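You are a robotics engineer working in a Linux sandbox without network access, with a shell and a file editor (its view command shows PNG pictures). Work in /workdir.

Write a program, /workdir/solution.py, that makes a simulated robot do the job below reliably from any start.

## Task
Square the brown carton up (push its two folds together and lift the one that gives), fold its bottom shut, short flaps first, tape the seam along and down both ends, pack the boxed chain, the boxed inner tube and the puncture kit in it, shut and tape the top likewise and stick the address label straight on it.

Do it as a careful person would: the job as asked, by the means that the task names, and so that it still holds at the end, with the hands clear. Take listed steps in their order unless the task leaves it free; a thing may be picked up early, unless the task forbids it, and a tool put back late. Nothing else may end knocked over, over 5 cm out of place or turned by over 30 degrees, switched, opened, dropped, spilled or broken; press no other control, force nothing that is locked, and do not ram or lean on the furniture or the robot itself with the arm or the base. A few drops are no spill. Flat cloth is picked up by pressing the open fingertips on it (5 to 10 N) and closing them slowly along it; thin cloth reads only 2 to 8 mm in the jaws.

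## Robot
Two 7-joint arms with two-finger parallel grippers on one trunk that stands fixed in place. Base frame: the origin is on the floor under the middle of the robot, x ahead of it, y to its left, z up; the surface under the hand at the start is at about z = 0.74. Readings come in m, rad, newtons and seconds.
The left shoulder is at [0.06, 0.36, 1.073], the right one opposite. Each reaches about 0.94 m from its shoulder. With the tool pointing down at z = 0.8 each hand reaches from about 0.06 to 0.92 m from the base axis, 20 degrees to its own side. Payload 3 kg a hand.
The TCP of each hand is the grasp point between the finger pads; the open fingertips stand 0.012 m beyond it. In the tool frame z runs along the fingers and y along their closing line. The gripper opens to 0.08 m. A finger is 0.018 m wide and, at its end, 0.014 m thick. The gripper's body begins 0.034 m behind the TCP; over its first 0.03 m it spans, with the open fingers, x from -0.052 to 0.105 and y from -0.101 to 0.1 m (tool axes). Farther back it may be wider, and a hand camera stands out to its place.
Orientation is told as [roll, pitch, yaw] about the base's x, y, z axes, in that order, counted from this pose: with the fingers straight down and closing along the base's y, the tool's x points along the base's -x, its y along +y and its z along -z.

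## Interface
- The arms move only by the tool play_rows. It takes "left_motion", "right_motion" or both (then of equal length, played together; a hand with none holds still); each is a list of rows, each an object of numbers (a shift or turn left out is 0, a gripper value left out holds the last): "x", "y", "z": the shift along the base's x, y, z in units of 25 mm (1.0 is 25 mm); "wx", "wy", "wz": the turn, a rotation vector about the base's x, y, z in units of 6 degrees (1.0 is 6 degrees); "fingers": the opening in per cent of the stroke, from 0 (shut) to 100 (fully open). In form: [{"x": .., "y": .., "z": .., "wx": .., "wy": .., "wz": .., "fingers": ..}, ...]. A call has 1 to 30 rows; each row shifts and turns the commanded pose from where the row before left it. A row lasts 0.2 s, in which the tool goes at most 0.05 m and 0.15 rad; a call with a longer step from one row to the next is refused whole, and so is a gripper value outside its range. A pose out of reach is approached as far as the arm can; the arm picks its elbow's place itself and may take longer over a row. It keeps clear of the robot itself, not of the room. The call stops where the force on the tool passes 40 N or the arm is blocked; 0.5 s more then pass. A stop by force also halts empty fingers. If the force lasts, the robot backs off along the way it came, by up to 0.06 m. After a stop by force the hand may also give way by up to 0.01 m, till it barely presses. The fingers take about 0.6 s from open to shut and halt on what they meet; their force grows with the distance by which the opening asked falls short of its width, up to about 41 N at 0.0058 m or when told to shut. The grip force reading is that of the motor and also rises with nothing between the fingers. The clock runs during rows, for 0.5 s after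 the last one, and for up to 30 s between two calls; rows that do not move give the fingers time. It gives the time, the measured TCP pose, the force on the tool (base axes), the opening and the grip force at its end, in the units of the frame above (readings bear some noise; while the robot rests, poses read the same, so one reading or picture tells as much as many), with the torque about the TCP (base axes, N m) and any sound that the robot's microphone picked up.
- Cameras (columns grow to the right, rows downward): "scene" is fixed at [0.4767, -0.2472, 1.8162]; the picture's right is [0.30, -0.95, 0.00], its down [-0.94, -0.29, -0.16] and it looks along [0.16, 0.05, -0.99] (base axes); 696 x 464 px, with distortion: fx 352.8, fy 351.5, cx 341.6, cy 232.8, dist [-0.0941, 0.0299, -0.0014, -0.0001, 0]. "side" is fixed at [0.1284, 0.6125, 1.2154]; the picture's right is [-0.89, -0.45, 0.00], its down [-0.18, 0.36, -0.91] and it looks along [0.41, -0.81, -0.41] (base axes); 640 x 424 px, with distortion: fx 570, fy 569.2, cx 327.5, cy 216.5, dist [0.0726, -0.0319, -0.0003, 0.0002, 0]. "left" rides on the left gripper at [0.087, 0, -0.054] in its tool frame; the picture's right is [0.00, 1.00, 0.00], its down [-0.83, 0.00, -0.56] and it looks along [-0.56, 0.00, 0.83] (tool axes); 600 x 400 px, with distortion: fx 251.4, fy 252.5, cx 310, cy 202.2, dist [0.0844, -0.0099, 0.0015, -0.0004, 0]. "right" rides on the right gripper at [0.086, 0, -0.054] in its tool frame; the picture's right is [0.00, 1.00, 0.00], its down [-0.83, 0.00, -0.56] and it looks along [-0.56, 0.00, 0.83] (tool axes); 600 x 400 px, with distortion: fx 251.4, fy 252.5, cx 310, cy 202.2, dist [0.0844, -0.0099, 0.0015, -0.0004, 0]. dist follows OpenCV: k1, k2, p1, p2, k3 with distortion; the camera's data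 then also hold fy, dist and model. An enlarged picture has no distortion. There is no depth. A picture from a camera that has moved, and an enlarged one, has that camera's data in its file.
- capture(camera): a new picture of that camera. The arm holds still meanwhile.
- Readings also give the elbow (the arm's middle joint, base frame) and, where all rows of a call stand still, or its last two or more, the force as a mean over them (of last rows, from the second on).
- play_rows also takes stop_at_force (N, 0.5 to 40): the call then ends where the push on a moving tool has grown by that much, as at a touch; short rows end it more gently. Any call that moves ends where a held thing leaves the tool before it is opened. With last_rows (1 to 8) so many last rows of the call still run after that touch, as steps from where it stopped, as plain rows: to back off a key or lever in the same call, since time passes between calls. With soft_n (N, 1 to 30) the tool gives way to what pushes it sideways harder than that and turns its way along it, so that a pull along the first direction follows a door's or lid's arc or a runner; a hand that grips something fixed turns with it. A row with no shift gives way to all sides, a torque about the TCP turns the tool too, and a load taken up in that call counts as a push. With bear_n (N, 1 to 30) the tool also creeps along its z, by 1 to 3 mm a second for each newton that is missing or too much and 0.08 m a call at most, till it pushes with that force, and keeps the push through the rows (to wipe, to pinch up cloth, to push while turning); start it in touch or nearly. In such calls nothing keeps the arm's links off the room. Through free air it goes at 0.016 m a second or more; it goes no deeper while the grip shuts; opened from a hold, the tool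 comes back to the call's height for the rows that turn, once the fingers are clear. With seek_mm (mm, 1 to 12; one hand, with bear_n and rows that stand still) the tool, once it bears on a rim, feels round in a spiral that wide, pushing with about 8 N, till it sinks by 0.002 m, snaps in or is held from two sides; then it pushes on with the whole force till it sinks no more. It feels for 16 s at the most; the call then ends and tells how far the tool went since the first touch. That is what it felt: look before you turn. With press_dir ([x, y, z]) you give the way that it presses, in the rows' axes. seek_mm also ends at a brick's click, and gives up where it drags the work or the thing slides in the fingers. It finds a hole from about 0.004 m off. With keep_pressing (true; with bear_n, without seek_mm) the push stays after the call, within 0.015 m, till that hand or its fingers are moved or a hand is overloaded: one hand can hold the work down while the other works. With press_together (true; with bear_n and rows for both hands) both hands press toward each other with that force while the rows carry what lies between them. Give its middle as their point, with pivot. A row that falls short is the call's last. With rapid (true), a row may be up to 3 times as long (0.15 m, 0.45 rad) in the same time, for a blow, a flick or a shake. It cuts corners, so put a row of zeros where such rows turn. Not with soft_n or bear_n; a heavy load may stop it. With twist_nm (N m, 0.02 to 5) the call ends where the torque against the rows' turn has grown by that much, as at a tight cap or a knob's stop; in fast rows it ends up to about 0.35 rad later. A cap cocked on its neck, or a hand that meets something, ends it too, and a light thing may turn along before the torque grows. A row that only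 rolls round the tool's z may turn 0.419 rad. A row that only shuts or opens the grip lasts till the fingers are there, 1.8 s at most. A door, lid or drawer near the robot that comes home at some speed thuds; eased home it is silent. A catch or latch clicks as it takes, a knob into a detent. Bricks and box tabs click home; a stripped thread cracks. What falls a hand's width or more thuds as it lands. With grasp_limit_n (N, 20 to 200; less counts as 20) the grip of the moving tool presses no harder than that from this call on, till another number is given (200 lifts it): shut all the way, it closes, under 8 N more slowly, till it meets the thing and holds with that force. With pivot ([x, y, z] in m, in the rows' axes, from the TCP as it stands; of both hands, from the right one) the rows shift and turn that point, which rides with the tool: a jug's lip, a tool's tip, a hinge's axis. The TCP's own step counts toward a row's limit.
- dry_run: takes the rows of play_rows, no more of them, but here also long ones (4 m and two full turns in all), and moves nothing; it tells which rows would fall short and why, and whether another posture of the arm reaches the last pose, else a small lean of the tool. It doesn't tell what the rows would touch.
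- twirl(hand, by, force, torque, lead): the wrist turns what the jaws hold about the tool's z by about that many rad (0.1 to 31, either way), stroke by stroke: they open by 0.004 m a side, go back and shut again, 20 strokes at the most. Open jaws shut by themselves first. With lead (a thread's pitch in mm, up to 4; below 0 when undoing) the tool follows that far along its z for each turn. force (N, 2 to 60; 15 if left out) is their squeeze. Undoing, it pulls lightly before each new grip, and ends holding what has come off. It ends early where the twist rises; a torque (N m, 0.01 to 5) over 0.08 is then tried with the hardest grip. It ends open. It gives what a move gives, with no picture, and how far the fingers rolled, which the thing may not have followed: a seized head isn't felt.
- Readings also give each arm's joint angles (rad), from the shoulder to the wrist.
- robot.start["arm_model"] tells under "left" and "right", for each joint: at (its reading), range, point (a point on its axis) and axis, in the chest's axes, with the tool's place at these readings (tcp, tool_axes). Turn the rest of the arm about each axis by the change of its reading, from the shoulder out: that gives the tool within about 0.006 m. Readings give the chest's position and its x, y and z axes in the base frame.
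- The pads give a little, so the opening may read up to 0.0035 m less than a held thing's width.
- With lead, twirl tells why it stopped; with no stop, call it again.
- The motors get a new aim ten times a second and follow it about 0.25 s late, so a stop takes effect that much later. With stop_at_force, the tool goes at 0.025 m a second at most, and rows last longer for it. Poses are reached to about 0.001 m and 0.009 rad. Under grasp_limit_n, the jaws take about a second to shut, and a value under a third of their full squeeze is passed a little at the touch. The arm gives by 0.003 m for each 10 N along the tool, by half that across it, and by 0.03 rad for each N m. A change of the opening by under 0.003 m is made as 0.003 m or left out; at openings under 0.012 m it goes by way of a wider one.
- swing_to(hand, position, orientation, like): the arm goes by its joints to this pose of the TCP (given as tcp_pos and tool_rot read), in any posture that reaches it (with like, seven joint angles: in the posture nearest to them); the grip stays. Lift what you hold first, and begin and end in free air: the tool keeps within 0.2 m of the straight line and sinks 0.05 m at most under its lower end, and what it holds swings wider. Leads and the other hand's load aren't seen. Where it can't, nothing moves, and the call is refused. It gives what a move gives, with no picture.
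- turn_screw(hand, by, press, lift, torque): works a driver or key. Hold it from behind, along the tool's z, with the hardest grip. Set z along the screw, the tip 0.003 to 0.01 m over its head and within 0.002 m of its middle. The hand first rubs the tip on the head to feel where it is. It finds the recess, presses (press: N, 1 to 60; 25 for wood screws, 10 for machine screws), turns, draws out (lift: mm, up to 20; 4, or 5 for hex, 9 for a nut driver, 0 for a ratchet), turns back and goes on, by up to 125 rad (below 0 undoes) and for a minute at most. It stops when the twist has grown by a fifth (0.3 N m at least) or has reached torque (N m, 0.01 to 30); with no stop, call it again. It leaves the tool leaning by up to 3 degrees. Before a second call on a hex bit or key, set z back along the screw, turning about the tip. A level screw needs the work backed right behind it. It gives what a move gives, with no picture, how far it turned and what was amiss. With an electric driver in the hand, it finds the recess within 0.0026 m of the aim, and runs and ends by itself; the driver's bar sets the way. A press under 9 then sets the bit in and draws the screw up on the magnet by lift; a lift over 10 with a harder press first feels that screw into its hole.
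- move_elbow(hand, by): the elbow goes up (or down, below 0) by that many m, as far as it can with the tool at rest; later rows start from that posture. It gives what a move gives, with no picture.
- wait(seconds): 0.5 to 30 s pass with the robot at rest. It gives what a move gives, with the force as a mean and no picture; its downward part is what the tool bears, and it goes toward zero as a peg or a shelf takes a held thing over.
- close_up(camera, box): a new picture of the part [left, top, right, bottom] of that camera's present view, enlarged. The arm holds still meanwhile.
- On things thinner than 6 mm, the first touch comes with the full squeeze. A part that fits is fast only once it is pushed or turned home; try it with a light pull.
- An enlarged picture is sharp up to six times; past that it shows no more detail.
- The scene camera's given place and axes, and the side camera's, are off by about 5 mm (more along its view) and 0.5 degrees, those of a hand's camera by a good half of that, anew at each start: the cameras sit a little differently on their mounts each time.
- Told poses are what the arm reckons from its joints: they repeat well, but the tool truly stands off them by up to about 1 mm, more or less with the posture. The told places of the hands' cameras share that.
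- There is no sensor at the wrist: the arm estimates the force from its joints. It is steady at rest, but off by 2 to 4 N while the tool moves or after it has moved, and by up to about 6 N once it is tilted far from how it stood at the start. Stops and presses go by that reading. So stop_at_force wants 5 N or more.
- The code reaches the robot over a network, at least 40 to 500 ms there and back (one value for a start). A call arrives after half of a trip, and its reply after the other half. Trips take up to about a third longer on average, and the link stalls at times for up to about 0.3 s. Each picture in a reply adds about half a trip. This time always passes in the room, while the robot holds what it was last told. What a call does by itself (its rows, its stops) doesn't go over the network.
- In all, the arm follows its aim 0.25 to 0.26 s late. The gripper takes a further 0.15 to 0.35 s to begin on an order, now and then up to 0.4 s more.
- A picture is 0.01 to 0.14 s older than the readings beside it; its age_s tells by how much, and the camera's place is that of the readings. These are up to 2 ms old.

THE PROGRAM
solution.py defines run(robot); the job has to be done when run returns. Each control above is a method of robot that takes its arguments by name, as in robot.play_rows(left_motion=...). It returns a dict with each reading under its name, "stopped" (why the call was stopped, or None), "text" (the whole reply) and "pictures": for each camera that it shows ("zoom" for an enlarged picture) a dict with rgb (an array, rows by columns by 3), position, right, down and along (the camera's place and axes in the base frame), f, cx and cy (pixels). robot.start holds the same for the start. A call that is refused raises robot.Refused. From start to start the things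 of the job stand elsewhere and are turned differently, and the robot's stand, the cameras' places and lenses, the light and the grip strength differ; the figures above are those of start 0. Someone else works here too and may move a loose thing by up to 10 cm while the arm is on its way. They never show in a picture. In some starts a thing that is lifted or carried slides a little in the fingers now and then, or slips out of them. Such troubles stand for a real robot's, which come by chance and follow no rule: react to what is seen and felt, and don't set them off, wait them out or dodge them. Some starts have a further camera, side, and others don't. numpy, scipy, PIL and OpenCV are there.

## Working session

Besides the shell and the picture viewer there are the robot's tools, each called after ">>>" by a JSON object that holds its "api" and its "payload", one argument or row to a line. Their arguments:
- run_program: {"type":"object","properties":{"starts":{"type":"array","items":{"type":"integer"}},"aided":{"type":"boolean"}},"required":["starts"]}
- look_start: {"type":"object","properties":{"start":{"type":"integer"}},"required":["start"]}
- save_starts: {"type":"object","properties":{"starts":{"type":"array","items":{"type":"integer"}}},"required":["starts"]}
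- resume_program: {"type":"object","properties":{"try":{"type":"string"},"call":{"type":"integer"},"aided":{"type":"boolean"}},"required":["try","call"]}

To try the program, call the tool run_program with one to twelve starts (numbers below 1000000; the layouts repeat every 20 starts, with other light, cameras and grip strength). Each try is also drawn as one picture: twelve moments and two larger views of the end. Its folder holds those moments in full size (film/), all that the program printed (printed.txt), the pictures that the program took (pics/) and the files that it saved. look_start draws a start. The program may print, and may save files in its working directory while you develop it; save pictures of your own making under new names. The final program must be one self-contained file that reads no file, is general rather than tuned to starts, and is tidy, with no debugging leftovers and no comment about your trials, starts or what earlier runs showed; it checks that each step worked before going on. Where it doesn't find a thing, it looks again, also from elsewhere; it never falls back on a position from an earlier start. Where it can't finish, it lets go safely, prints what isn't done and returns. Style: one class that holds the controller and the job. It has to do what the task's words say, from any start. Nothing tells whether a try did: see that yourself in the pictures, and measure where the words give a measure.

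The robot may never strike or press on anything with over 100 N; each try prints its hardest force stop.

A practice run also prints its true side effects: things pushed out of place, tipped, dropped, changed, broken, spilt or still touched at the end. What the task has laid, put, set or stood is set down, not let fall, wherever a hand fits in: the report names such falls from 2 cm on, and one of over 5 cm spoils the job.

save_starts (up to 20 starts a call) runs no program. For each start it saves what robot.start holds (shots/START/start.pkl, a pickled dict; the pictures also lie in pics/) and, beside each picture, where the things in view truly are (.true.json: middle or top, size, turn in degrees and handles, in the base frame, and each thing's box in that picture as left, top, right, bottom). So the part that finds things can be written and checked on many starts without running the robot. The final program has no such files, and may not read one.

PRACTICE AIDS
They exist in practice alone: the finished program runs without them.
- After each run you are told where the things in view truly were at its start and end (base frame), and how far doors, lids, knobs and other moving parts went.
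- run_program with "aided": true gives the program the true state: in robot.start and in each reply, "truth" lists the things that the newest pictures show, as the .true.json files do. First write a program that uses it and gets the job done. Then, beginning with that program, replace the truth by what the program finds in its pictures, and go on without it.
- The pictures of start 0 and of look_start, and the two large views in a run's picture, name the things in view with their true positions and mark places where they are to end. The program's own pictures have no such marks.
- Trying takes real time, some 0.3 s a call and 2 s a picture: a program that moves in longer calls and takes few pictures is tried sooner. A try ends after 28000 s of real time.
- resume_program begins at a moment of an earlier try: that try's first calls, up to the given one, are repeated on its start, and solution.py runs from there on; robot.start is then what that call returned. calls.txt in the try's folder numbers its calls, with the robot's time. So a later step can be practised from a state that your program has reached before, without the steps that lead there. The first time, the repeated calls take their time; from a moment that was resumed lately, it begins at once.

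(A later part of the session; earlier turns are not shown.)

```bash
cd /workdir && cat src/a_head.py src/a_paths.py src/b_arm.py
```

```text
"""Erect, pack, tape and label a carton with a two-armed robot.

Places are (x, y, heading in degrees) on the table. A hand pose is (TCP position,
tool axes as columns). A box is (centre, axes as columns, half sizes). Shapes and
hand paths are laid out in a thing's own frame, with heights above the table.
"""
import contextlib
import functools
import itertools
import math
import re
from types import SimpleNamespace

import cv2
import numpy as np
from scipy.optimize import least_squares
from scipy.spatial.transform import Rotation
from scipy.stats import siegelslopes

X, Y, Z = EYE = np.eye(3)
TABLE = 0.74
SIDE = {"left": 1, "right": -1}
STROKE = 0.08                                     # full opening of the jaws
CAMERA = np.array([0.087, 0, -0.054])             # in the tool frame
ROW_UNITS = np.repeat([0.025, math.radians(6)], 3)

# The carton, measured between the middles of its boards.
LENGTH, WIDTH, WALL, FLAP, BOARD = 0.224, 0.154, 0.091, 0.076, 0.004
FOLDS, FOLD_HEIGHT = 0.37, 0.0037                 # lying flat: fold to fold, and the lower fold over the table
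HINGE = {"inverted": FLAP + WALL, "upright": WALL + BOARD / 2}   # upper long flaps

KIT, CHAIN, TUBE = "puncture kit", "boxed chain", "boxed inner tube"
TRAY_NAME, LABEL_NAME, GUN, FLAT = "tray", "label", "tape gun", "flat carton"
GOODS = {KIT: (0.085, 0.040, 0.024), TUBE: (0.110, 0.045, 0.045), CHAIN: (0.115, 0.052, 0.026)}
CEILING = {FLAT: 0.11, "lying": 0.19, "inverted": 0.265, "on end": 0.255, "upright": 0.195}
TRAY, TRAY_FLOOR = (0.19, 0.26, 0.014), 0.004
LABEL, LABEL_HEIGHT, LABEL_STIFF = (0.114, 0.076), 0.075, 0.038
CARTON_FIT = 0.18                                 # the least fit that counts as seeing the carton

# The tape gun lying on its side, x from the handle toward the roller.
GUN_GRIP = np.array([-0.031, -0.0178, 0.027])
GUN_ROLLER = np.array([0.1418, -0.0481, 0.029])
GUN_HUB = np.array([0.0362, 0.0103, 0.054])
GUN_SAG = 16                                      # degrees that it can turn in the jaws before it meets the hand

# Rough postures, from the shoulder to the wrist; the left arm's readings are mirrored.
BESIDE = (0.0, 0.6, 0.3, 1.9, 0.6, 0.9, -1.6)
ABOVE = (0.0, 0.3, 0.0, 2.2, 0.0, 0.7, 0.0)
WITH_GUN = (0.0, 0.6, 0.15, 1.64, 1.7, 1.26, 0.87)
WITH_LABEL = (-0.15, 0.61, 0.21, 1.97, -2.39, 0.3, 0.87)


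class Failure(Exception):
    """A step could not be made to work."""


def vec(*values):
    return np.array(values, float)


def unit(v):
    return v / np.linalg.norm(v, axis=-1, keepdims=True)


def sin(degrees):
    return np.sin(np.radians(degrees))


def cos(degrees):
    return np.cos(np.radians(degrees))


def wrap(degrees, middle=0.0, period=360.0):
    """The equivalent angle that is nearest to middle."""
    return (degrees - middle + period / 2) % period - period / 2 + middle


def rot(axis, degrees):
    return Rotation.from_rotvec(np.multiply.outer(np.radians(degrees), axis)).as_matrix()


def down(yaw):
    """Tool axes with the fingers pointing down."""
    return rot(Z, yaw) @ np.diag([-1.0, 1.0, -1.0])


def flank(side, lean, swing=0.0):
    """Tool axes on the +y or -y side of a thing: jaws along x, fingers leaning inward."""
    return rot(Y, -swing) @ rot(X, -side * lean) @ down(-side * 90)


def tip(point, axes, edge=0.0):
    """The hand pose that puts the fingertips (or an edge of them) at a point."""
    return point - axes @ vec(edge, 0, 0.012), axes


def origin(place):
    return vec(place[0], place[1], TABLE)


def placed(place, thing):
    """A hand pose or a box, from a thing's frame into the base frame."""
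    turn = rot(Z, place[2])
    return (origin(place) + turn @ thing[0], turn @ thing[1], *thing[2:])


def seen_from(place, pose):
    """A pose, from the base frame into a thing's frame."""
    turn = rot(Z, -place[2])
    return turn @ (pose[0] - origin(place)), turn @ pose[1]


def key_at(place, key):
    return {hand: placed(place, pose) for hand, pose in key.items()}


def shifted(place, x=0.0, y=0.0, heading=0.0):
    return vec(*(origin(place) + rot(Z, place[2]) @ vec(x, y, 0))[:2], place[2] + heading)


def apart(place, other_place):
    """How far two places differ; a degree counts as 2 mm."""
    return np.linalg.norm((place - other_place) * vec(1, 1, 0.002), axis=-1)


def block(x, y, z):
    """An axis-parallel box from its three ranges."""
    low, high = np.array([x, y, z], float).T
    return (low + high) / 2, EYE, (high - low) / 2


def hand_boxes(pose, gap):
    """Fingers, body, camera and wrist of a hand."""
    parts = [block((-0.03, 0.03), (-0.102, 0.102), (-0.1, -0.034)),
             block((-0.055, -0.03), (-0.02, 0.02), (-0.087, -0.046)),
             block((0.075, 0.113), (-0.018, 0.018), (-0.085, -0.052)),
             block((-0.088, 0.045), (-0.045, 0.045), (-0.155, -0.11)),
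             block((-0.05, 0.05), (-0.05, 0.05), (-0.25, -0.155))]
    for s in (1, -1):
        parts += [block((-0.009, 0.009), sorted((s * gap / 2, s * (gap / 2 + 0.014))), (-0.01, 0.012)),
                  block((-0.011, 0.011), sorted((s * gap / 2, s * (gap / 2 + 0.026))), (-0.034, -0.01))]
    return [(pose[0] + pose[1] @ c, pose[1] @ axes, half) for c, axes, half in parts]


def carton_boxes(stance, angles=(0, 0, 0, 0, 0)):
    """The boards of the carton.

    The angles are those of the upper flaps at -x, +x, -y and +y (0 is straight up,
    90 is shut) and the skew of the walls. Its length is along x, but along y when lying.
    """
    if stance == FLAT:
        return flat_boxes()
    boards, slant = [], rot(Z, angles[4])
    for i, s in enumerate((-1, 1)):
        walls = ((slant @ (s * Y * WIDTH / 2), rot(Z, s * 90), LENGTH, WALL, angles[2 + i]),
                 (s * X * LENGTH / 2, slant @ rot(Z, 90 - s * 90), WIDTH - BOARD, WALL - 2 * BOARD, angles[i]))
        for centre, axes, width, height, angle in walls:
            boards.append((centre, axes, vec(BOARD, width + BOARD, height) / 2))
            for up, bend in ((1, angle), (-1, 90 * (stance == "upright"))):
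                flap = axes @ rot(Y, -up * bend)
                boards.append((centre + up * (Z * height + flap[:, 2] * FLAP) / 2, flap,
                               vec(BOARD, width - BOARD / 2, FLAP) / 2))
    if stance == "lying":
        turn, middle = rot(Z, -90) @ rot(X, 90), Z * (WIDTH * cos(angles[4]) + BOARD) / 2
    elif stance == "on end":
        turn, middle = rot(Y, -90), vec(BOARD / 2 - FLAP, 0, LENGTH + BOARD) / 2
    else:
        turn, middle = EYE, Z * (HINGE[stance] - WALL / 2)
    return [(turn @ c + middle, turn @ axes, half) for c, axes, half in boards]


def flat_boxes():
    """The flat carton; the fold that gives is at -y."""
    boards, fold, slit = [], FOLDS / 2, (LENGTH - WIDTH) / 2
    for start, end, band, z in ((slit, fold, WALL / 2 - BOARD, (BOARD, 0.0105)), (-fold, slit, WALL / 2, (BOARD, 0.0125)),
                                (-slit, fold, WALL / 2, (0, BOARD)), (-fold, -slit, WALL / 2 - BOARD, (0, BOARD))):
        boards.append(block((-band, band), (start, end), z))
        boards += [block(sorted((s * band, s * (band + FLAP))), (start + 0.0028, end - 0.0028), z) for s in (1, -1)]
    return boards


def goods_boxes(name, floor=TRAY_FLOOR):
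    size = vec(*GOODS[name])
    return [(Z * (floor + size[2] / 2), EYE, size / 2)]


def tray_boxes():
    x, y, z = TRAY[0] / 2, TRAY[1] / 2, (0, TRAY[2])
    return [box for s in (1, -1) for box in (block(sorted((s * x, s * (x - 0.008))), (-y, y), z),
                                             block((-x, x), sorted((s * y, s * (y - 0.008))), z))]


def label_boxes(height):
    return [(Z * height, EYE, vec(*LABEL, 0.0004) / 2)]


def feeder_boxes():
    """The feeder, in the frame of the label that lies on it."""
    return [block((-0.034, 0.085), (-0.06, 0.06), (0, LABEL_HEIGHT - 0.001))]


def gun_boxes(under_handle=0.016):
    return [block((-0.152, -0.022), (-0.0288, -0.0068), (under_handle, 0.042)),
            block((-0.018, 0.09), (-0.044, 0.064), (0, 0.054)),
            block((0.09, 0.154), (-0.06, 0.0), (0, 0.054)),
            block((-0.045, -0.018), (-0.02, 0.032), (0, 0.02))]


SOLIDS = {name: goods_boxes(name) for name in GOODS} | {
    TRAY_NAME: [(Z * TRAY[2] / 2, EYE, vec(*TRAY) / 2)], GUN: gun_boxes(0),
    LABEL_NAME: feeder_boxes() + [block((-LABEL[0] / 2, 0), (-LABEL[1] / 2, LABEL[1] / 2), (0.03, LABEL_HEIGHT))]}


def outline(boxes, spacing=0.007, shortest=0.008):
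    """Points along the edges of boxes, with the directions of those edges."""
    points, directions = [], []
    for centre, axes, half in boxes:
        for k in range(3):
            if 2 * half[k] < shortest:
                continue
            count = max(2, round(2 * half[k] / spacing))
            along = np.outer((2 * np.arange(count) + 1) / count - 1, axes[:, k] * half[k])
            a, b = (axes[:, j] * half[j] for j in range(3) if j != k)
            for corner in (a + b, a - b, b - a, -a - b):
                points.append(centre + corner + along)
                directions.append(np.tile(axes[:, k], (count, 1)))
    return np.vstack(points), np.vstack(directions)


def shape(boxes, rings=(), colour=None):
    """What a camera sees of a thing: solid boxes, edges (also level rings) and the first box's colour."""
    points, directions = outline(boxes)
    for centre, radius in rings:
        angles = np.linspace(0, 360, round(radius * 1000), endpoint=False)
        spokes = rot(Z, angles) @ X
        points = np.vstack([points, centre + radius * spokes])
        directions = np.vstack([directions, np.cross(Z, spokes)])
    return SimpleNamespace(boxes=boxes, points=points, directions=directions, colour=colour)


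def colours_of(rgb, usual):
    """Hue, saturation, and brightness as a multiple of the usual one."""
    hue, saturation, value = cv2.split(cv2.cvtColor(rgb.astype(np.float32), cv2.COLOR_RGB2HSV))
    return hue, saturation, value / usual


def tint(hue, span, saturation):
    return lambda h, s, v: (abs(wrap(h - hue)) < span) & (s > saturation)


def cloth_colour(h, s, v):
    return tint(10, 12, 0.55)(h, s, v) | tint(220, 25, 0.25)(h, s, v)


SHAPES = {
    KIT: shape(goods_boxes(KIT), colour=tint(278, 35, 0.15)),
    CHAIN: shape(goods_boxes(CHAIN), colour=lambda h, s, v: tint(24, 12, 0.2)(h, s, v) & (v * (0.3 + s) > 1.05)),
    TUBE: shape(goods_boxes(TUBE), colour=tint(175, 35, 0.15)),
    GUN: shape(gun_boxes()[:1], [(GUN_HUB, 0.037), (GUN_HUB, 0.054), (vec(*GUN_ROLLER[:2], 0.055), 0.012)], tint(0, 13, 0.45)),
    LABEL_NAME: shape(label_boxes(LABEL_HEIGHT), colour=lambda h, s, v: (s < 0.28) & (v > 1.15)),
    TRAY_NAME: shape(tray_boxes()),
    FLAT: shape(flat_boxes())}


def hidden(points, eye, boxes):
    """Which points have a box between them and the eye."""
    blocked = np.zeros(len(points), bool)
    for centre, axes, half in boxes:
        start, way = (points - centre) @ axes, (eye - points) @ axes + 1e-12
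        half = np.maximum(half - 0.0004, 0.0001)
        a, b = (-half - start) / way, (half - start) / way
        blocked |= np.maximum(np.minimum(a, b).max(1), 0) < np.minimum(np.maximum(a, b).min(1), 0.9)
    return blocked


def distance(points, boxes):
    """Signed distance from each point to the nearest box."""
    nearest = np.full(points.shape[:-1], 1.0)
    for centre, axes, half in boxes:
        outside = np.abs((points - centre) @ axes) - half
        gap = np.linalg.norm(np.maximum(outside, 0), axis=-1) + np.minimum(outside.max(-1), 0)
        nearest = np.minimum(nearest, gap)
    return nearest


def spread(places, points):
    """The points of a thing in the base frame, for each of many places."""
    c, s = cos(places[:, 2:3]), sin(places[:, 2:3])
    x, y, z = points.T
    return np.stack(np.broadcast_arrays(places[:, :1] + c * x - s * y, places[:, 1:2] + s * x + c * y, z + TABLE), -1)


def lattice(middle, spans, steps):
    ranges = [m + step * np.arange(-round(span / step), round(span / step) + 1)
              for m, span, step in zip(middle, spans, steps)]
    return np.stack(np.meshgrid(*ranges, indexing="ij"), -1).reshape(-1, len(ranges))


# A key maps hands to (TCP position, tool axes, opening); a path is a list of keys.

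def both(make):
    return {hand: make(side) for hand, side in SIDE.items()}


def raised(key, height):
    return {hand: (position + Z * height, *rest) for hand, (position, *rest) in key.items()}


def lookout(target, bearing, radius=0.25, height=0.28):
    """A hand pose whose camera looks at a point, which it sees clear of the fingers."""
    axes = down(bearing - 180) @ rot(Y, 26 - math.degrees(math.atan2(radius, height)))
    return target + rot(Z, bearing) @ vec(radius, 0, height) - axes @ CAMERA, axes, STROKE


def parked(hand):
    return {hand: (vec(0.38, {"left": 0.38, "right": -0.6}[hand], 1.08), down(-60 * SIDE[hand]), STROKE)}


def other(hand):
    return "right" if hand == "left" else "left"


def dragging(half):
    """Fingertips on the walls of the flat carton."""
    return both(lambda s: (*tip(vec(0, s * half, 0.012), flank(s, 8)), 0.048))


def at_folds(left, right):
    """The fingertips' inner edges at the height of the flat carton's two hinges."""
    spots = {1: vec(0, left, FOLD_HEIGHT), -1: vec(0, right, FOLD_HEIGHT + 0.005)}
    return both(lambda s: (*tip(spots[s], flank(s, 6 + 2 * s), -0.009), 0.048))


def squaring(fold=FOLDS / 2, span=FOLDS, effort=1.0):
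    """Paths that start the fold that gives, bend the carton well past square and ease it back."""
    def key(angle, roll, shift):
        squeeze = np.interp(angle, (2, 4, 6, 8, 10, 15, 25, 50), (*vec(10, 15, 17, 17, 14) * effort, 6, 3, 0)) / 1000
        left = vec(0, fold - shift, FOLD_HEIGHT + 0.22 * sin(roll))
        diagonal = rot(X, roll) @ vec(0, -0.22 - 0.15 * cos(angle), 0.15 * sin(angle))
        right = left + diagonal + unit(diagonal) * (span - FOLDS - squeeze)
        return {"left": (*tip(left, flank(1, max(8, angle - roll - 45)), -0.009), 0.048),
                "right": (*tip(right, flank(-1, min(4 + angle / 5, 8)), -0.009), 0.048)}

    start = [key(a, 0, max(0, a - 10) / 3000) for a in (2, 4, 6, 8, 10, 15, 25)]
    bend = [key(a, np.interp(a, (25, 50, 90, 135), (0, 5, 22, 47)), np.interp(a, (25, 135), (0.005, 0.11)))
            for a in range(30, 136, 5)]
    ease = [key(a, np.interp(a, (90, 135), (9, 47)), np.interp(a, (90, 135), (0.09, 0.11))) for a in range(130, 89, -5)]
    away = {"left": vec(0, 0.015, 0.02), "right": vec(0, -0.04, 0)}
    return start, bend, ease + [{hand: (p + away[hand], *rest) for hand, (p, *rest) in ease[-1].items()}]


def clamping(centre, half, lean, swing):
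    """The fingertips of both hands on the two sides of a thing."""
    return both(lambda s: (*tip(centre + s * half * Y, flank(s, lean, swing), -0.009), 0.056))


def tumbling(size, grip, lean, swing, by, shift=0.0):
    """Paths that come up to a box, squeeze it, turn it a quarter about y, set it down and let go."""
    def key(angle, lift, spare):
        centre = vec(shift * angle / by, 0, (size[2] * cos(angle) + size[0] * abs(sin(angle))) / 2 + lift)
< truncated lines 361-401 >
... return hinge + along * 0.075 + normal * 0.002 + axes @ vec(0.009 + spare, 0, 0.003), axes, STROKE
        thickness = 0.009 * (abs(normal @ axes[:, 0]) + abs(normal @ axes[:, 2]))
        return hinge + along * radius + normal * (0.002 + thickness + spare) - axes[:, 2] * 0.003, axes, STROKE

    return both(pose)


def splaying():
    """Paths that bend the long top flaps far outward, and leave them again."""
    arc = ((0, 0.06), (10, 0.06), (20, 0.06), (35, 0.055), (50, 0.055), (65, 0.055), (80, 0.05), (95, 0.05),
           (110, 0.05), (125, 0.05), (135, 0.05))
    return ([long_fold("upright", 0, r, 0.008, True) for r in (0.11, 0.06)]
            + [long_fold("upright", -a, r, 0, True) for a, r in arc],
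            [long_fold("upright", -a, 0.05, 0.005, True) for a in (120, 105, 90, 75, 60)])


def scooping(hand):
    """A hand gets under a splayed long flap and brings it up and over."""
    position, axes, opening = long_fold("upright", -85, spare=0.008)[hand]
    return ([{hand: (position - axes[:, 2] * back + Z * up, axes, opening)} for back, up in ((0.05, 0.06), (0.05, 0), (0, 0))]
            + [{hand: long_fold("upright", a)[hand]} for a in (-80, -65, -50, -40, -25, -10, 0, 15, 30, 45, 60)])


def holding(x, y, height, axes, opening=STROKE):
    """The outer edges of the fingertips at a point."""
    return (*tip(vec(x, y, height), axes, 0.009), opening)


def gun_hold(sag):
    """The tool's axes in the frame of a gun that has turned so far in the jaws."""
    return down(0) @ rot(Y, -sag)


def taping(stance, sag=0.0, twist=17.0, slide=0.0):
    """The gun's paths: up the far end, over its edge, along the seam, round and down the near end, the cut, away.

    sag and slide tell how far the gun has turned in the jaws and slid out of them.
    A station is the roller's place, the gun's pitch and how far the hand rolls on beyond that:
    the handle then wedges between the jaws, which is what presses the roller on an end wall.
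    On the upright carton the tails stop half way down, where those of the bottom begin.
    """
    def key(x, z, pitch, roll=0.0):
        roller, axes = vec(x, 0, HINGE[stance] + BOARD / 2 + z), rot(Y, pitch) @ np.column_stack([-Z, X, -Y])
        return {"right": (roller + axes @ (GUN_GRIP - GUN_ROLLER - X * slide), rot(Y, roll) @ axes @ gun_hold(sag), None)}

    def path(*stations):
        return [key(*station) for station in stations]

    wall, back = (LENGTH + BOARD) / 2 + 0.012, -0.7 * twist
    start, end = (-0.054, -0.054) if stance == "inverted" else (-0.042, -0.041)
    return SimpleNamespace(
        far_end=path((wall + 0.022, 0.04, 0), (wall + 0.016, start, 0), (wall - 0.004, start, 0)),
        rise=path((wall, start, 0, twist), (wall, -0.004, 0, twist)),
        corner=path((wall, -0.006, 0), (wall, 0, 0), (0.124, 0.009, 0), (0.119, 0.0145, 0), (0.112, 0.0145, 0)),
        landing=path((0.112, 0.0145, 0), (0.106, 0.0145, 0), (0.104, 0.008, 0)),
        first_half=path((0.104, 0.008, 0), (0, 0.008, 0)),
        second_half=path(*((-0.108 * part, 0.008 - 0.0025 * part, -58 * part) for part in np.linspace(0, 1, 13))),
        rounding=path((-0.111, 0.015, -59), (-0.127, 0.014, -62), (-0.136, 0.004, -66), (-0.136, -0.007, -66)),
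        descent=path((0.003 - wall, -0.011, -66), (0.001 - wall, 0.0012 * back - 0.011, -66, back), (0.001 - wall, end, -66, back)),
        cut=path(*((-wall - gap, end, pitch, back) for gap, pitch in ((0, -54), (0.001, -42), (0.003, -36), (0.005, -30), (0.007, -24)))),
        away=path((-0.18, end, -30, back), (-0.18, 0.04, -25)))


def lowering(name, hand):
    """Where a hand lets go of a thing in the carton: the kit at the near end, the other two stacked in the middle."""
    x, floor, roll = {KIT: (-0.033, 0.008, 28), TUBE: (0.001, 0.005, 0), CHAIN: (0.001, 0.05, 0)}[name]
    _, width, height = GOODS[name]
    z = floor + (height - 0.002) * cos(roll) + width / 2 * sin(roll)
    return {hand: (vec(x, 0, z), rot(Y, roll) @ down(-90 * SIDE[hand]) @ rot(Y, 15), None)}


def grasping(name, hand, yaw, floor=TRAY_FLOOR):
    """The open jaws round the top of a thing that is to be packed."""
    _, width, height = GOODS[name]
    return {hand: (Z * (floor + height - 0.002), down(yaw) @ rot(Y, 15), width + 0.018)}


def pinching_ends(opening):
    """The jaws of both hands round the short flaps of the upright carton."""
    return both(lambda s: (vec(-s * LENGTH / 2, s * 0.038, 0.152), flank(s, 14), opening))


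def label_hand(point, pitch, opening=None):
    """The right hand with its jaws one above the other, pointing along +x and down."""
    return {"right": (point, rot(Y, -pitch) @ down(90), opening)}


def peeling(height=LABEL_HEIGHT):
    """The way of the jaws round the label's free end."""
    edge = vec(-LABEL[0] / 2, 0, height)
    return [label_hand(edge + vec(x, 0, z), 45, opening) for x, z, opening in
            ((-0.0177, 0.0297, 0.04), (0.0035, 0.0085, 0.04), (0.0125, 0.0255, 0.04))]


def laying(top):
    """The label's far end touches first; then the hand sinks and lays the rest down."""
    far = vec(0.05, -0.036, top)
    return [label_hand(far + vec(-back, 0, up), pitch) for back, up, pitch in
            ((0.088, 0.12, 35), (0.086, 0.07, 35), (0.094, 0.05, 45), (0.102, 0.022, 55))]


def work(boxes, *parts, errand=None, overhang=0.03):
    """What a piece of work asks of the carton's place.

    parts are (path, rough posture); an errand is a path in the base frame that must pass the carton.
    """
    hands = [box for path, _ in parts for key in path for p, axes, opening in key.values()
             for box in hand_boxes((p, axes), STROKE if opening is None else opening)]
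    points = outline(hands + boxes, 0.012, 0)[0]
    points = points[np.argsort(points[:, 2])]
    points = points[np.unique(np.round(points[:, :2] / 0.012), axis=0, return_index=True)[1]]
    visitors = [box for key in errand or () for p, axes, _ in key.values() for box in hand_boxes((p, axes), STROKE)]
    wrists = [[key[hand][0] - 0.25 * key[hand][1][:, 2] for hand in SIDE] for path, _ in parts for key in path if len(key) > 1]
    return SimpleNamespace(parts=parts, wrists=np.reshape(wrists, (-1, 2, 3)), low=points[points[:, 2] < 0.1], carton=outline(boxes, 0.015)[0],
                           visitors=visitors, overhang=overhang)


class CartonPacker:
    """The robot's controller and the job."""

    def __init__(self, robot):
        self.robot, self.now = robot, dict(robot.start)
        self.arms = robot.start["arm_model"]
        self.chest = vec(*robot.start["chest position"]), np.transpose(robot.start["chest axes"])
        self.aim = {hand: self.pose(hand) for hand in SIDE}       # the poses that the rows shift
        self.mount = {hand: np.zeros(6) for hand in SIDE}         # errors of the cameras' told places
        self.load = {}                                            # hand -> (thing held, hand's pose on it)
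        self.things, self.clutter, self.edge, self.gun_home = {}, [], 0.0, None
        self.place, self.stance, self.angles = None, FLAT, np.zeros(5)
        self.former = None                                        # the carton before a change that may not have worked
        self.cuts = 0                                             # how often the tape was heard to part

    # ---------------------------------------------------------------------- arms

    def call(self, control, **arguments):
        reply = getattr(self.robot, control)(**arguments)
        self.now.update(reply)
        self.cuts += len(re.findall(r"\bsnap\b", reply.get("text", "")))
        for hand in re.findall(r"(left|right) hand\): the held thing left", reply.get("stopped") or ""):
            self.load.pop(hand, None)
        return reply

    def pose(self, hand):
        return (vec(*self.now[hand + "_tcp_pos"]),
                Rotation.from_euler("xyz", self.now[hand + "_tool_rot"]).as_matrix() @ down(0))

    def gap(self, hand):
        return self.now[hand + "_finger_gap"]

    def force(self, hand):
        return vec(*self.now[hand + "_force"])

    def plan_rows(self, path, speed, turn):
        """Cut a path into rows: (the number of its key, the row for each hand, the poses after it)."""
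        rows, aim, hands = [], dict(self.aim), {hand for key in path for hand in key}
        for number, key in enumerate(path):
            steps = {hand: np.zeros(6) for hand in hands}
            for hand, (position, axes, _) in key.items():
                steps[hand] = np.r_[position - aim[hand][0], Rotation.from_matrix(axes @ aim[hand][1].T).as_rotvec()]
            length = max(max(np.linalg.norm(step[:3]) / speed, np.linalg.norm(step[3:]) / turn) for step in steps.values())
            count, row = max(1, math.ceil(length - 0.02)), {}
            for hand, step in steps.items():
                row[hand] = dict(zip(("x", "y", "z", "wx", "wy", "wz"), (step / count / ROW_UNITS).tolist()))
                if hand in key and key[hand][2] is not None:
                    row[hand]["fingers"] = min(100.0, 100 * float(key[hand][2]) / STROKE)
            for _ in range(count):
                aim = aim | {hand: (aim[hand][0] + step[:3] / count, Rotation.from_rotvec(step[3:] / count).as_matrix() @ aim[hand][1])
                             for hand, step in steps.items()}
                rows.append((number, row, aim))
        return rows

    def move(self, path, place=None, speed=0.012, turn=0.1, slack=0.006, **options):
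        """Play a path, with at most that speed and turn in a row; tells whether a touch ended it.

        Where a hand falls short by no more than slack, the path goes on from there.
        """
        path = [key if place is None else key_at(place, key) for key in path]
        rows, again = self.plan_rows(path, speed, turn), False
        while rows:
            some, rows = rows[:30], rows[30:]
            reply = self.call("play_rows", **{hand + "_motion": [row[hand] for _, row, _ in some] for hand in some[0][1]}, **options)
            short = {hand: (int(row), float(by)) for hand, row, by in
                     re.findall(r"(left|right) hand out of reach.*row (\d+):.*short by ([\d.]+) m", reply["text"])}
            number, row, self.aim = some[max((row for row, _ in short.values()), default=len(some)) - 1]
            self.aim = self.aim | {hand: self.pose(hand) for hand in row if reply["stopped"] or hand in short or "bear_n" in options}
            if reply["stopped"]:
                if "as much as was asked" in reply["stopped"]:
                    return True
                raise Failure(reply["stopped"])
            if any(by > slack for _, by in short.values()):
                raise Failure("a pose is out of reach")
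            if short:
                again = number > 0 or not again
                path = path[number + (not again):]
                rows = self.plan_rows(path, speed, turn)
        return False

    def gently(self, path, place=None, limit=9, **options):
        """Play a path on which the hands should meet no more than a small force."""
        if self.move(path, place, stop_at_force=limit, **options):
            raise Failure("a hand met something in its way")

    def step(self, shifts, **options):
        """Shift hands along the base's axes."""
        return self.move([{hand: (self.aim[hand][0] + shift, self.aim[hand][1], None) for hand, shift in shifts.items()}],
                         **options)

    def grip(self, hands, opening, limit=200):
        self.call("play_rows", grasp_limit_n=limit,
                  **{hand + "_motion": [{"fingers": 100 * float(opening) / STROKE}] * 3 for hand in hands})

    def pause(self, seconds):
        self.call("wait", seconds=seconds)

    def swing(self, hand, pose, posture):
        """Take an arm by its joints to a pose, in about that posture."""
        self.call("swing_to", hand=hand, position=pose[0].tolist(), like=list(posture),
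                  orientation=Rotation.from_matrix(pose[1] @ down(0).T).as_euler("xyz").tolist())
        self.aim[hand] = self.pose(hand)

    def reach_below(self, hand, axes):
        """How far a hand and its load reach below the TCP."""
        boxes = hand_boxes((np.zeros(3), axes), STROKE)
        if hand in self.load:
            name, (position, hold) = self.load[hand]
            boxes += [(axes @ hold.T @ (c - position), axes @ hold.T @ a, half) for c, a, half in SOLIDS[name]]
        return max(abs(a[2]) @ half - c[2] for c, a, half in boxes)

    def travel(self, key, place=None, ceiling=None, speed=0.045, slack=0.008):
        """Bring hands to poses through the free air over the work, turning each the way its wrist can."""
        def attitude(hand, axes):
            tilt = Rotation.align_vectors([axes[:, 2]], [-Z])[0]
            level = tilt.inv().apply(axes[:, 1])
            return np.r_[tilt.as_rotvec(), wrap(math.degrees(math.atan2(-level[0], level[1])), -45 * SIDE[hand])]

        key = key if place is None else key_at(place, key)
        floor = TABLE + (ceiling or CEILING[self.stance])
        self.aim.update({hand: self.pose(hand) for hand in key})
        ends = {hand: (np.r_[self.aim[hand][0], attitude(hand, self.aim[hand][1])], np.r_[goal[0], attitude(hand, goal[1])])
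                for hand, goal in key.items()}
        pieces = max(math.ceil(np.linalg.norm((b - a) * vec(0, 0, 0, 2, 2, 2, 0.025)) + 0.01) for a, b in ends.values())
        path = [{} for _ in range(pieces + 1)]
        for hand, (a, b) in ends.items():
            for number, between in enumerate(np.linspace(a, b, pieces + 1)):
                axes = Rotation.from_rotvec(between[3:6]).as_matrix() @ down(between[6])
                height = max(between[2], floor + self.reach_below(hand, axes))
                path[number][hand] = vec(*between[:2], height), axes, key[hand][2] if number else None
        self.move(path, speed=speed, turn=0.14, slack=0.1)
        for hand in key:
            joints = self.now[hand + "_joint angles"]
            if abs(joints[4]) > 2.3 and joints[5] < 0:
                self.untwist(hand, path[-1][hand], floor + 0.1 * (hand in self.load), (0, 0.3, 0.2, joints[3], 0, 0.8, -0.8))
            elif abs(joints[2]) > 1.15 and hand not in self.load:
                self.untwist(hand, path[-1][hand], floor, (0, 0.3, 0.2, joints[3], 0, *joints[5:]))
        self.move([path[-1], key], speed=speed, turn=0.14, slack=slack)

    def untwist(self, hand, goal, floor, posture):
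        """Bring an arm whose wrist has turned over or whose elbow has drifted aside back into a handy posture."""
        start, goal = ((vec(*position[:2], max(position[2], floor + self.reach_below(hand, axes) + 0.05)), axes, None)
                       for position, axes in (self.pose(hand), goal[:2]))
        self.move([{hand: start}], speed=0.04, slack=0.1)
        with contextlib.suppress(self.robot.Refused):
            self.swing(hand, goal, posture)
```

```bash
cd /workdir && sed -n 55,110p src/a_paths.py
```

```text
    """The fingertips of both hands on the two sides of a thing."""
    return both(lambda s: (*tip(centre + s * half * Y, flank(s, lean, swing), -0.009), 0.056))


def tumbling(size, grip, lean, swing, by, shift=0.0):
    """Paths that come up to a box, squeeze it, turn it a quarter about y, set it down and let go."""
    def key(angle, lift, spare):
        centre = vec(shift * angle / by, 0, (size[2] * cos(angle) + size[0] * abs(sin(angle))) / 2 + lift)
        return clamping(centre + rot(Y, angle) @ grip, size[1] / 2 + spare, lean, swing - angle)

    return ([key(0, 0.02, 0.022), key(0, 0, 0.015)], [key(0, 0, -0.004)],
            [key(a, 0.012, -0.004) for a in np.linspace(0, by, 10)], [key(by, 0, -0.004)], [key(by, 0, 0.022)])


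def standing_up(swing, skew=0.0):
    """The lying carton goes onto its top flaps."""
    return tumbling((2 * FLAP + WALL - 0.002, LENGTH + BOARD, WIDTH + BOARD), vec(0, 0.035 * sin(skew), 0.035), 45, swing, 90)


def turning_over():
    """The carton goes from its top flaps onto one end, and from there onto its bottom."""
    length, width, height = LENGTH + BOARD, WIDTH + BOARD, HINGE["inverted"] + BOARD / 2
    return (tumbling((length, width, height), vec(0, 0, 0.0375), 41, -62, -90),
            tumbling((height, width, length), vec(-0.0095, 0, 0), 41, -65, -90, 0.03))


def short_fold(stance, angle, radius, spare=0.0, across=False):
    """One finger of each upright hand on a short flap: the left at -x, the right at +x.

    Unless the carton lies across the robot, each hand keeps to its own side, to let the other arm pass.
    """
    def pose(s):
        along, normal = vec(s * sin(angle), 0, cos(angle)), vec(-s * cos(angle), 0, sin(angle))
        hinge = vec(-s * LENGTH / 2, 0 if across else s * 0.028, HINGE[stance] - BOARD)
        point = hinge + along * radius + normal * (0.002 + spare)
        lean, finger = rot(Y, -s * 6), np.interp(angle, (90, 105), (0.054, 0.04))
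        return (*tip(point - lean @ X * s * finger, lean @ down(90 if across else -90 * s)), STROKE)

    return both(pose)


def long_fold(stance, angle, radius=0.055, spare=0.0, outward=False):
    """The fingertips of each hand on the outside of a long flap, or on its inside to bend it outward."""
    def pose(s):
        lean = np.interp(-angle, (0, 40, 90), (22, 15, 8)) if outward else np.interp(angle, (-40, 0), (40, 32))
        axes, hinge = flank(s, lean), vec(0, s * WIDTH / 2, HINGE[stance])
        along, normal = vec(0, -s * sin(angle), cos(angle)), vec(0, s * cos(angle), sin(angle)) * (-1 if outward else 1)
        if angle <= -lean and not outward:
            return hinge + along * 0.075 + normal * 0.002 + axes @ vec(0.009 + spare, 0, 0.003), axes, STROKE
        thickness = 0.009 * (abs(normal @ axes[:, 0]) + abs(normal @ axes[:, 2]))
        return hinge + along * radius + normal * (0.002 + thickness + spare) - axes[:, 2] * 0.003, axes, STROKE

    return both(pose)


def splaying():
```

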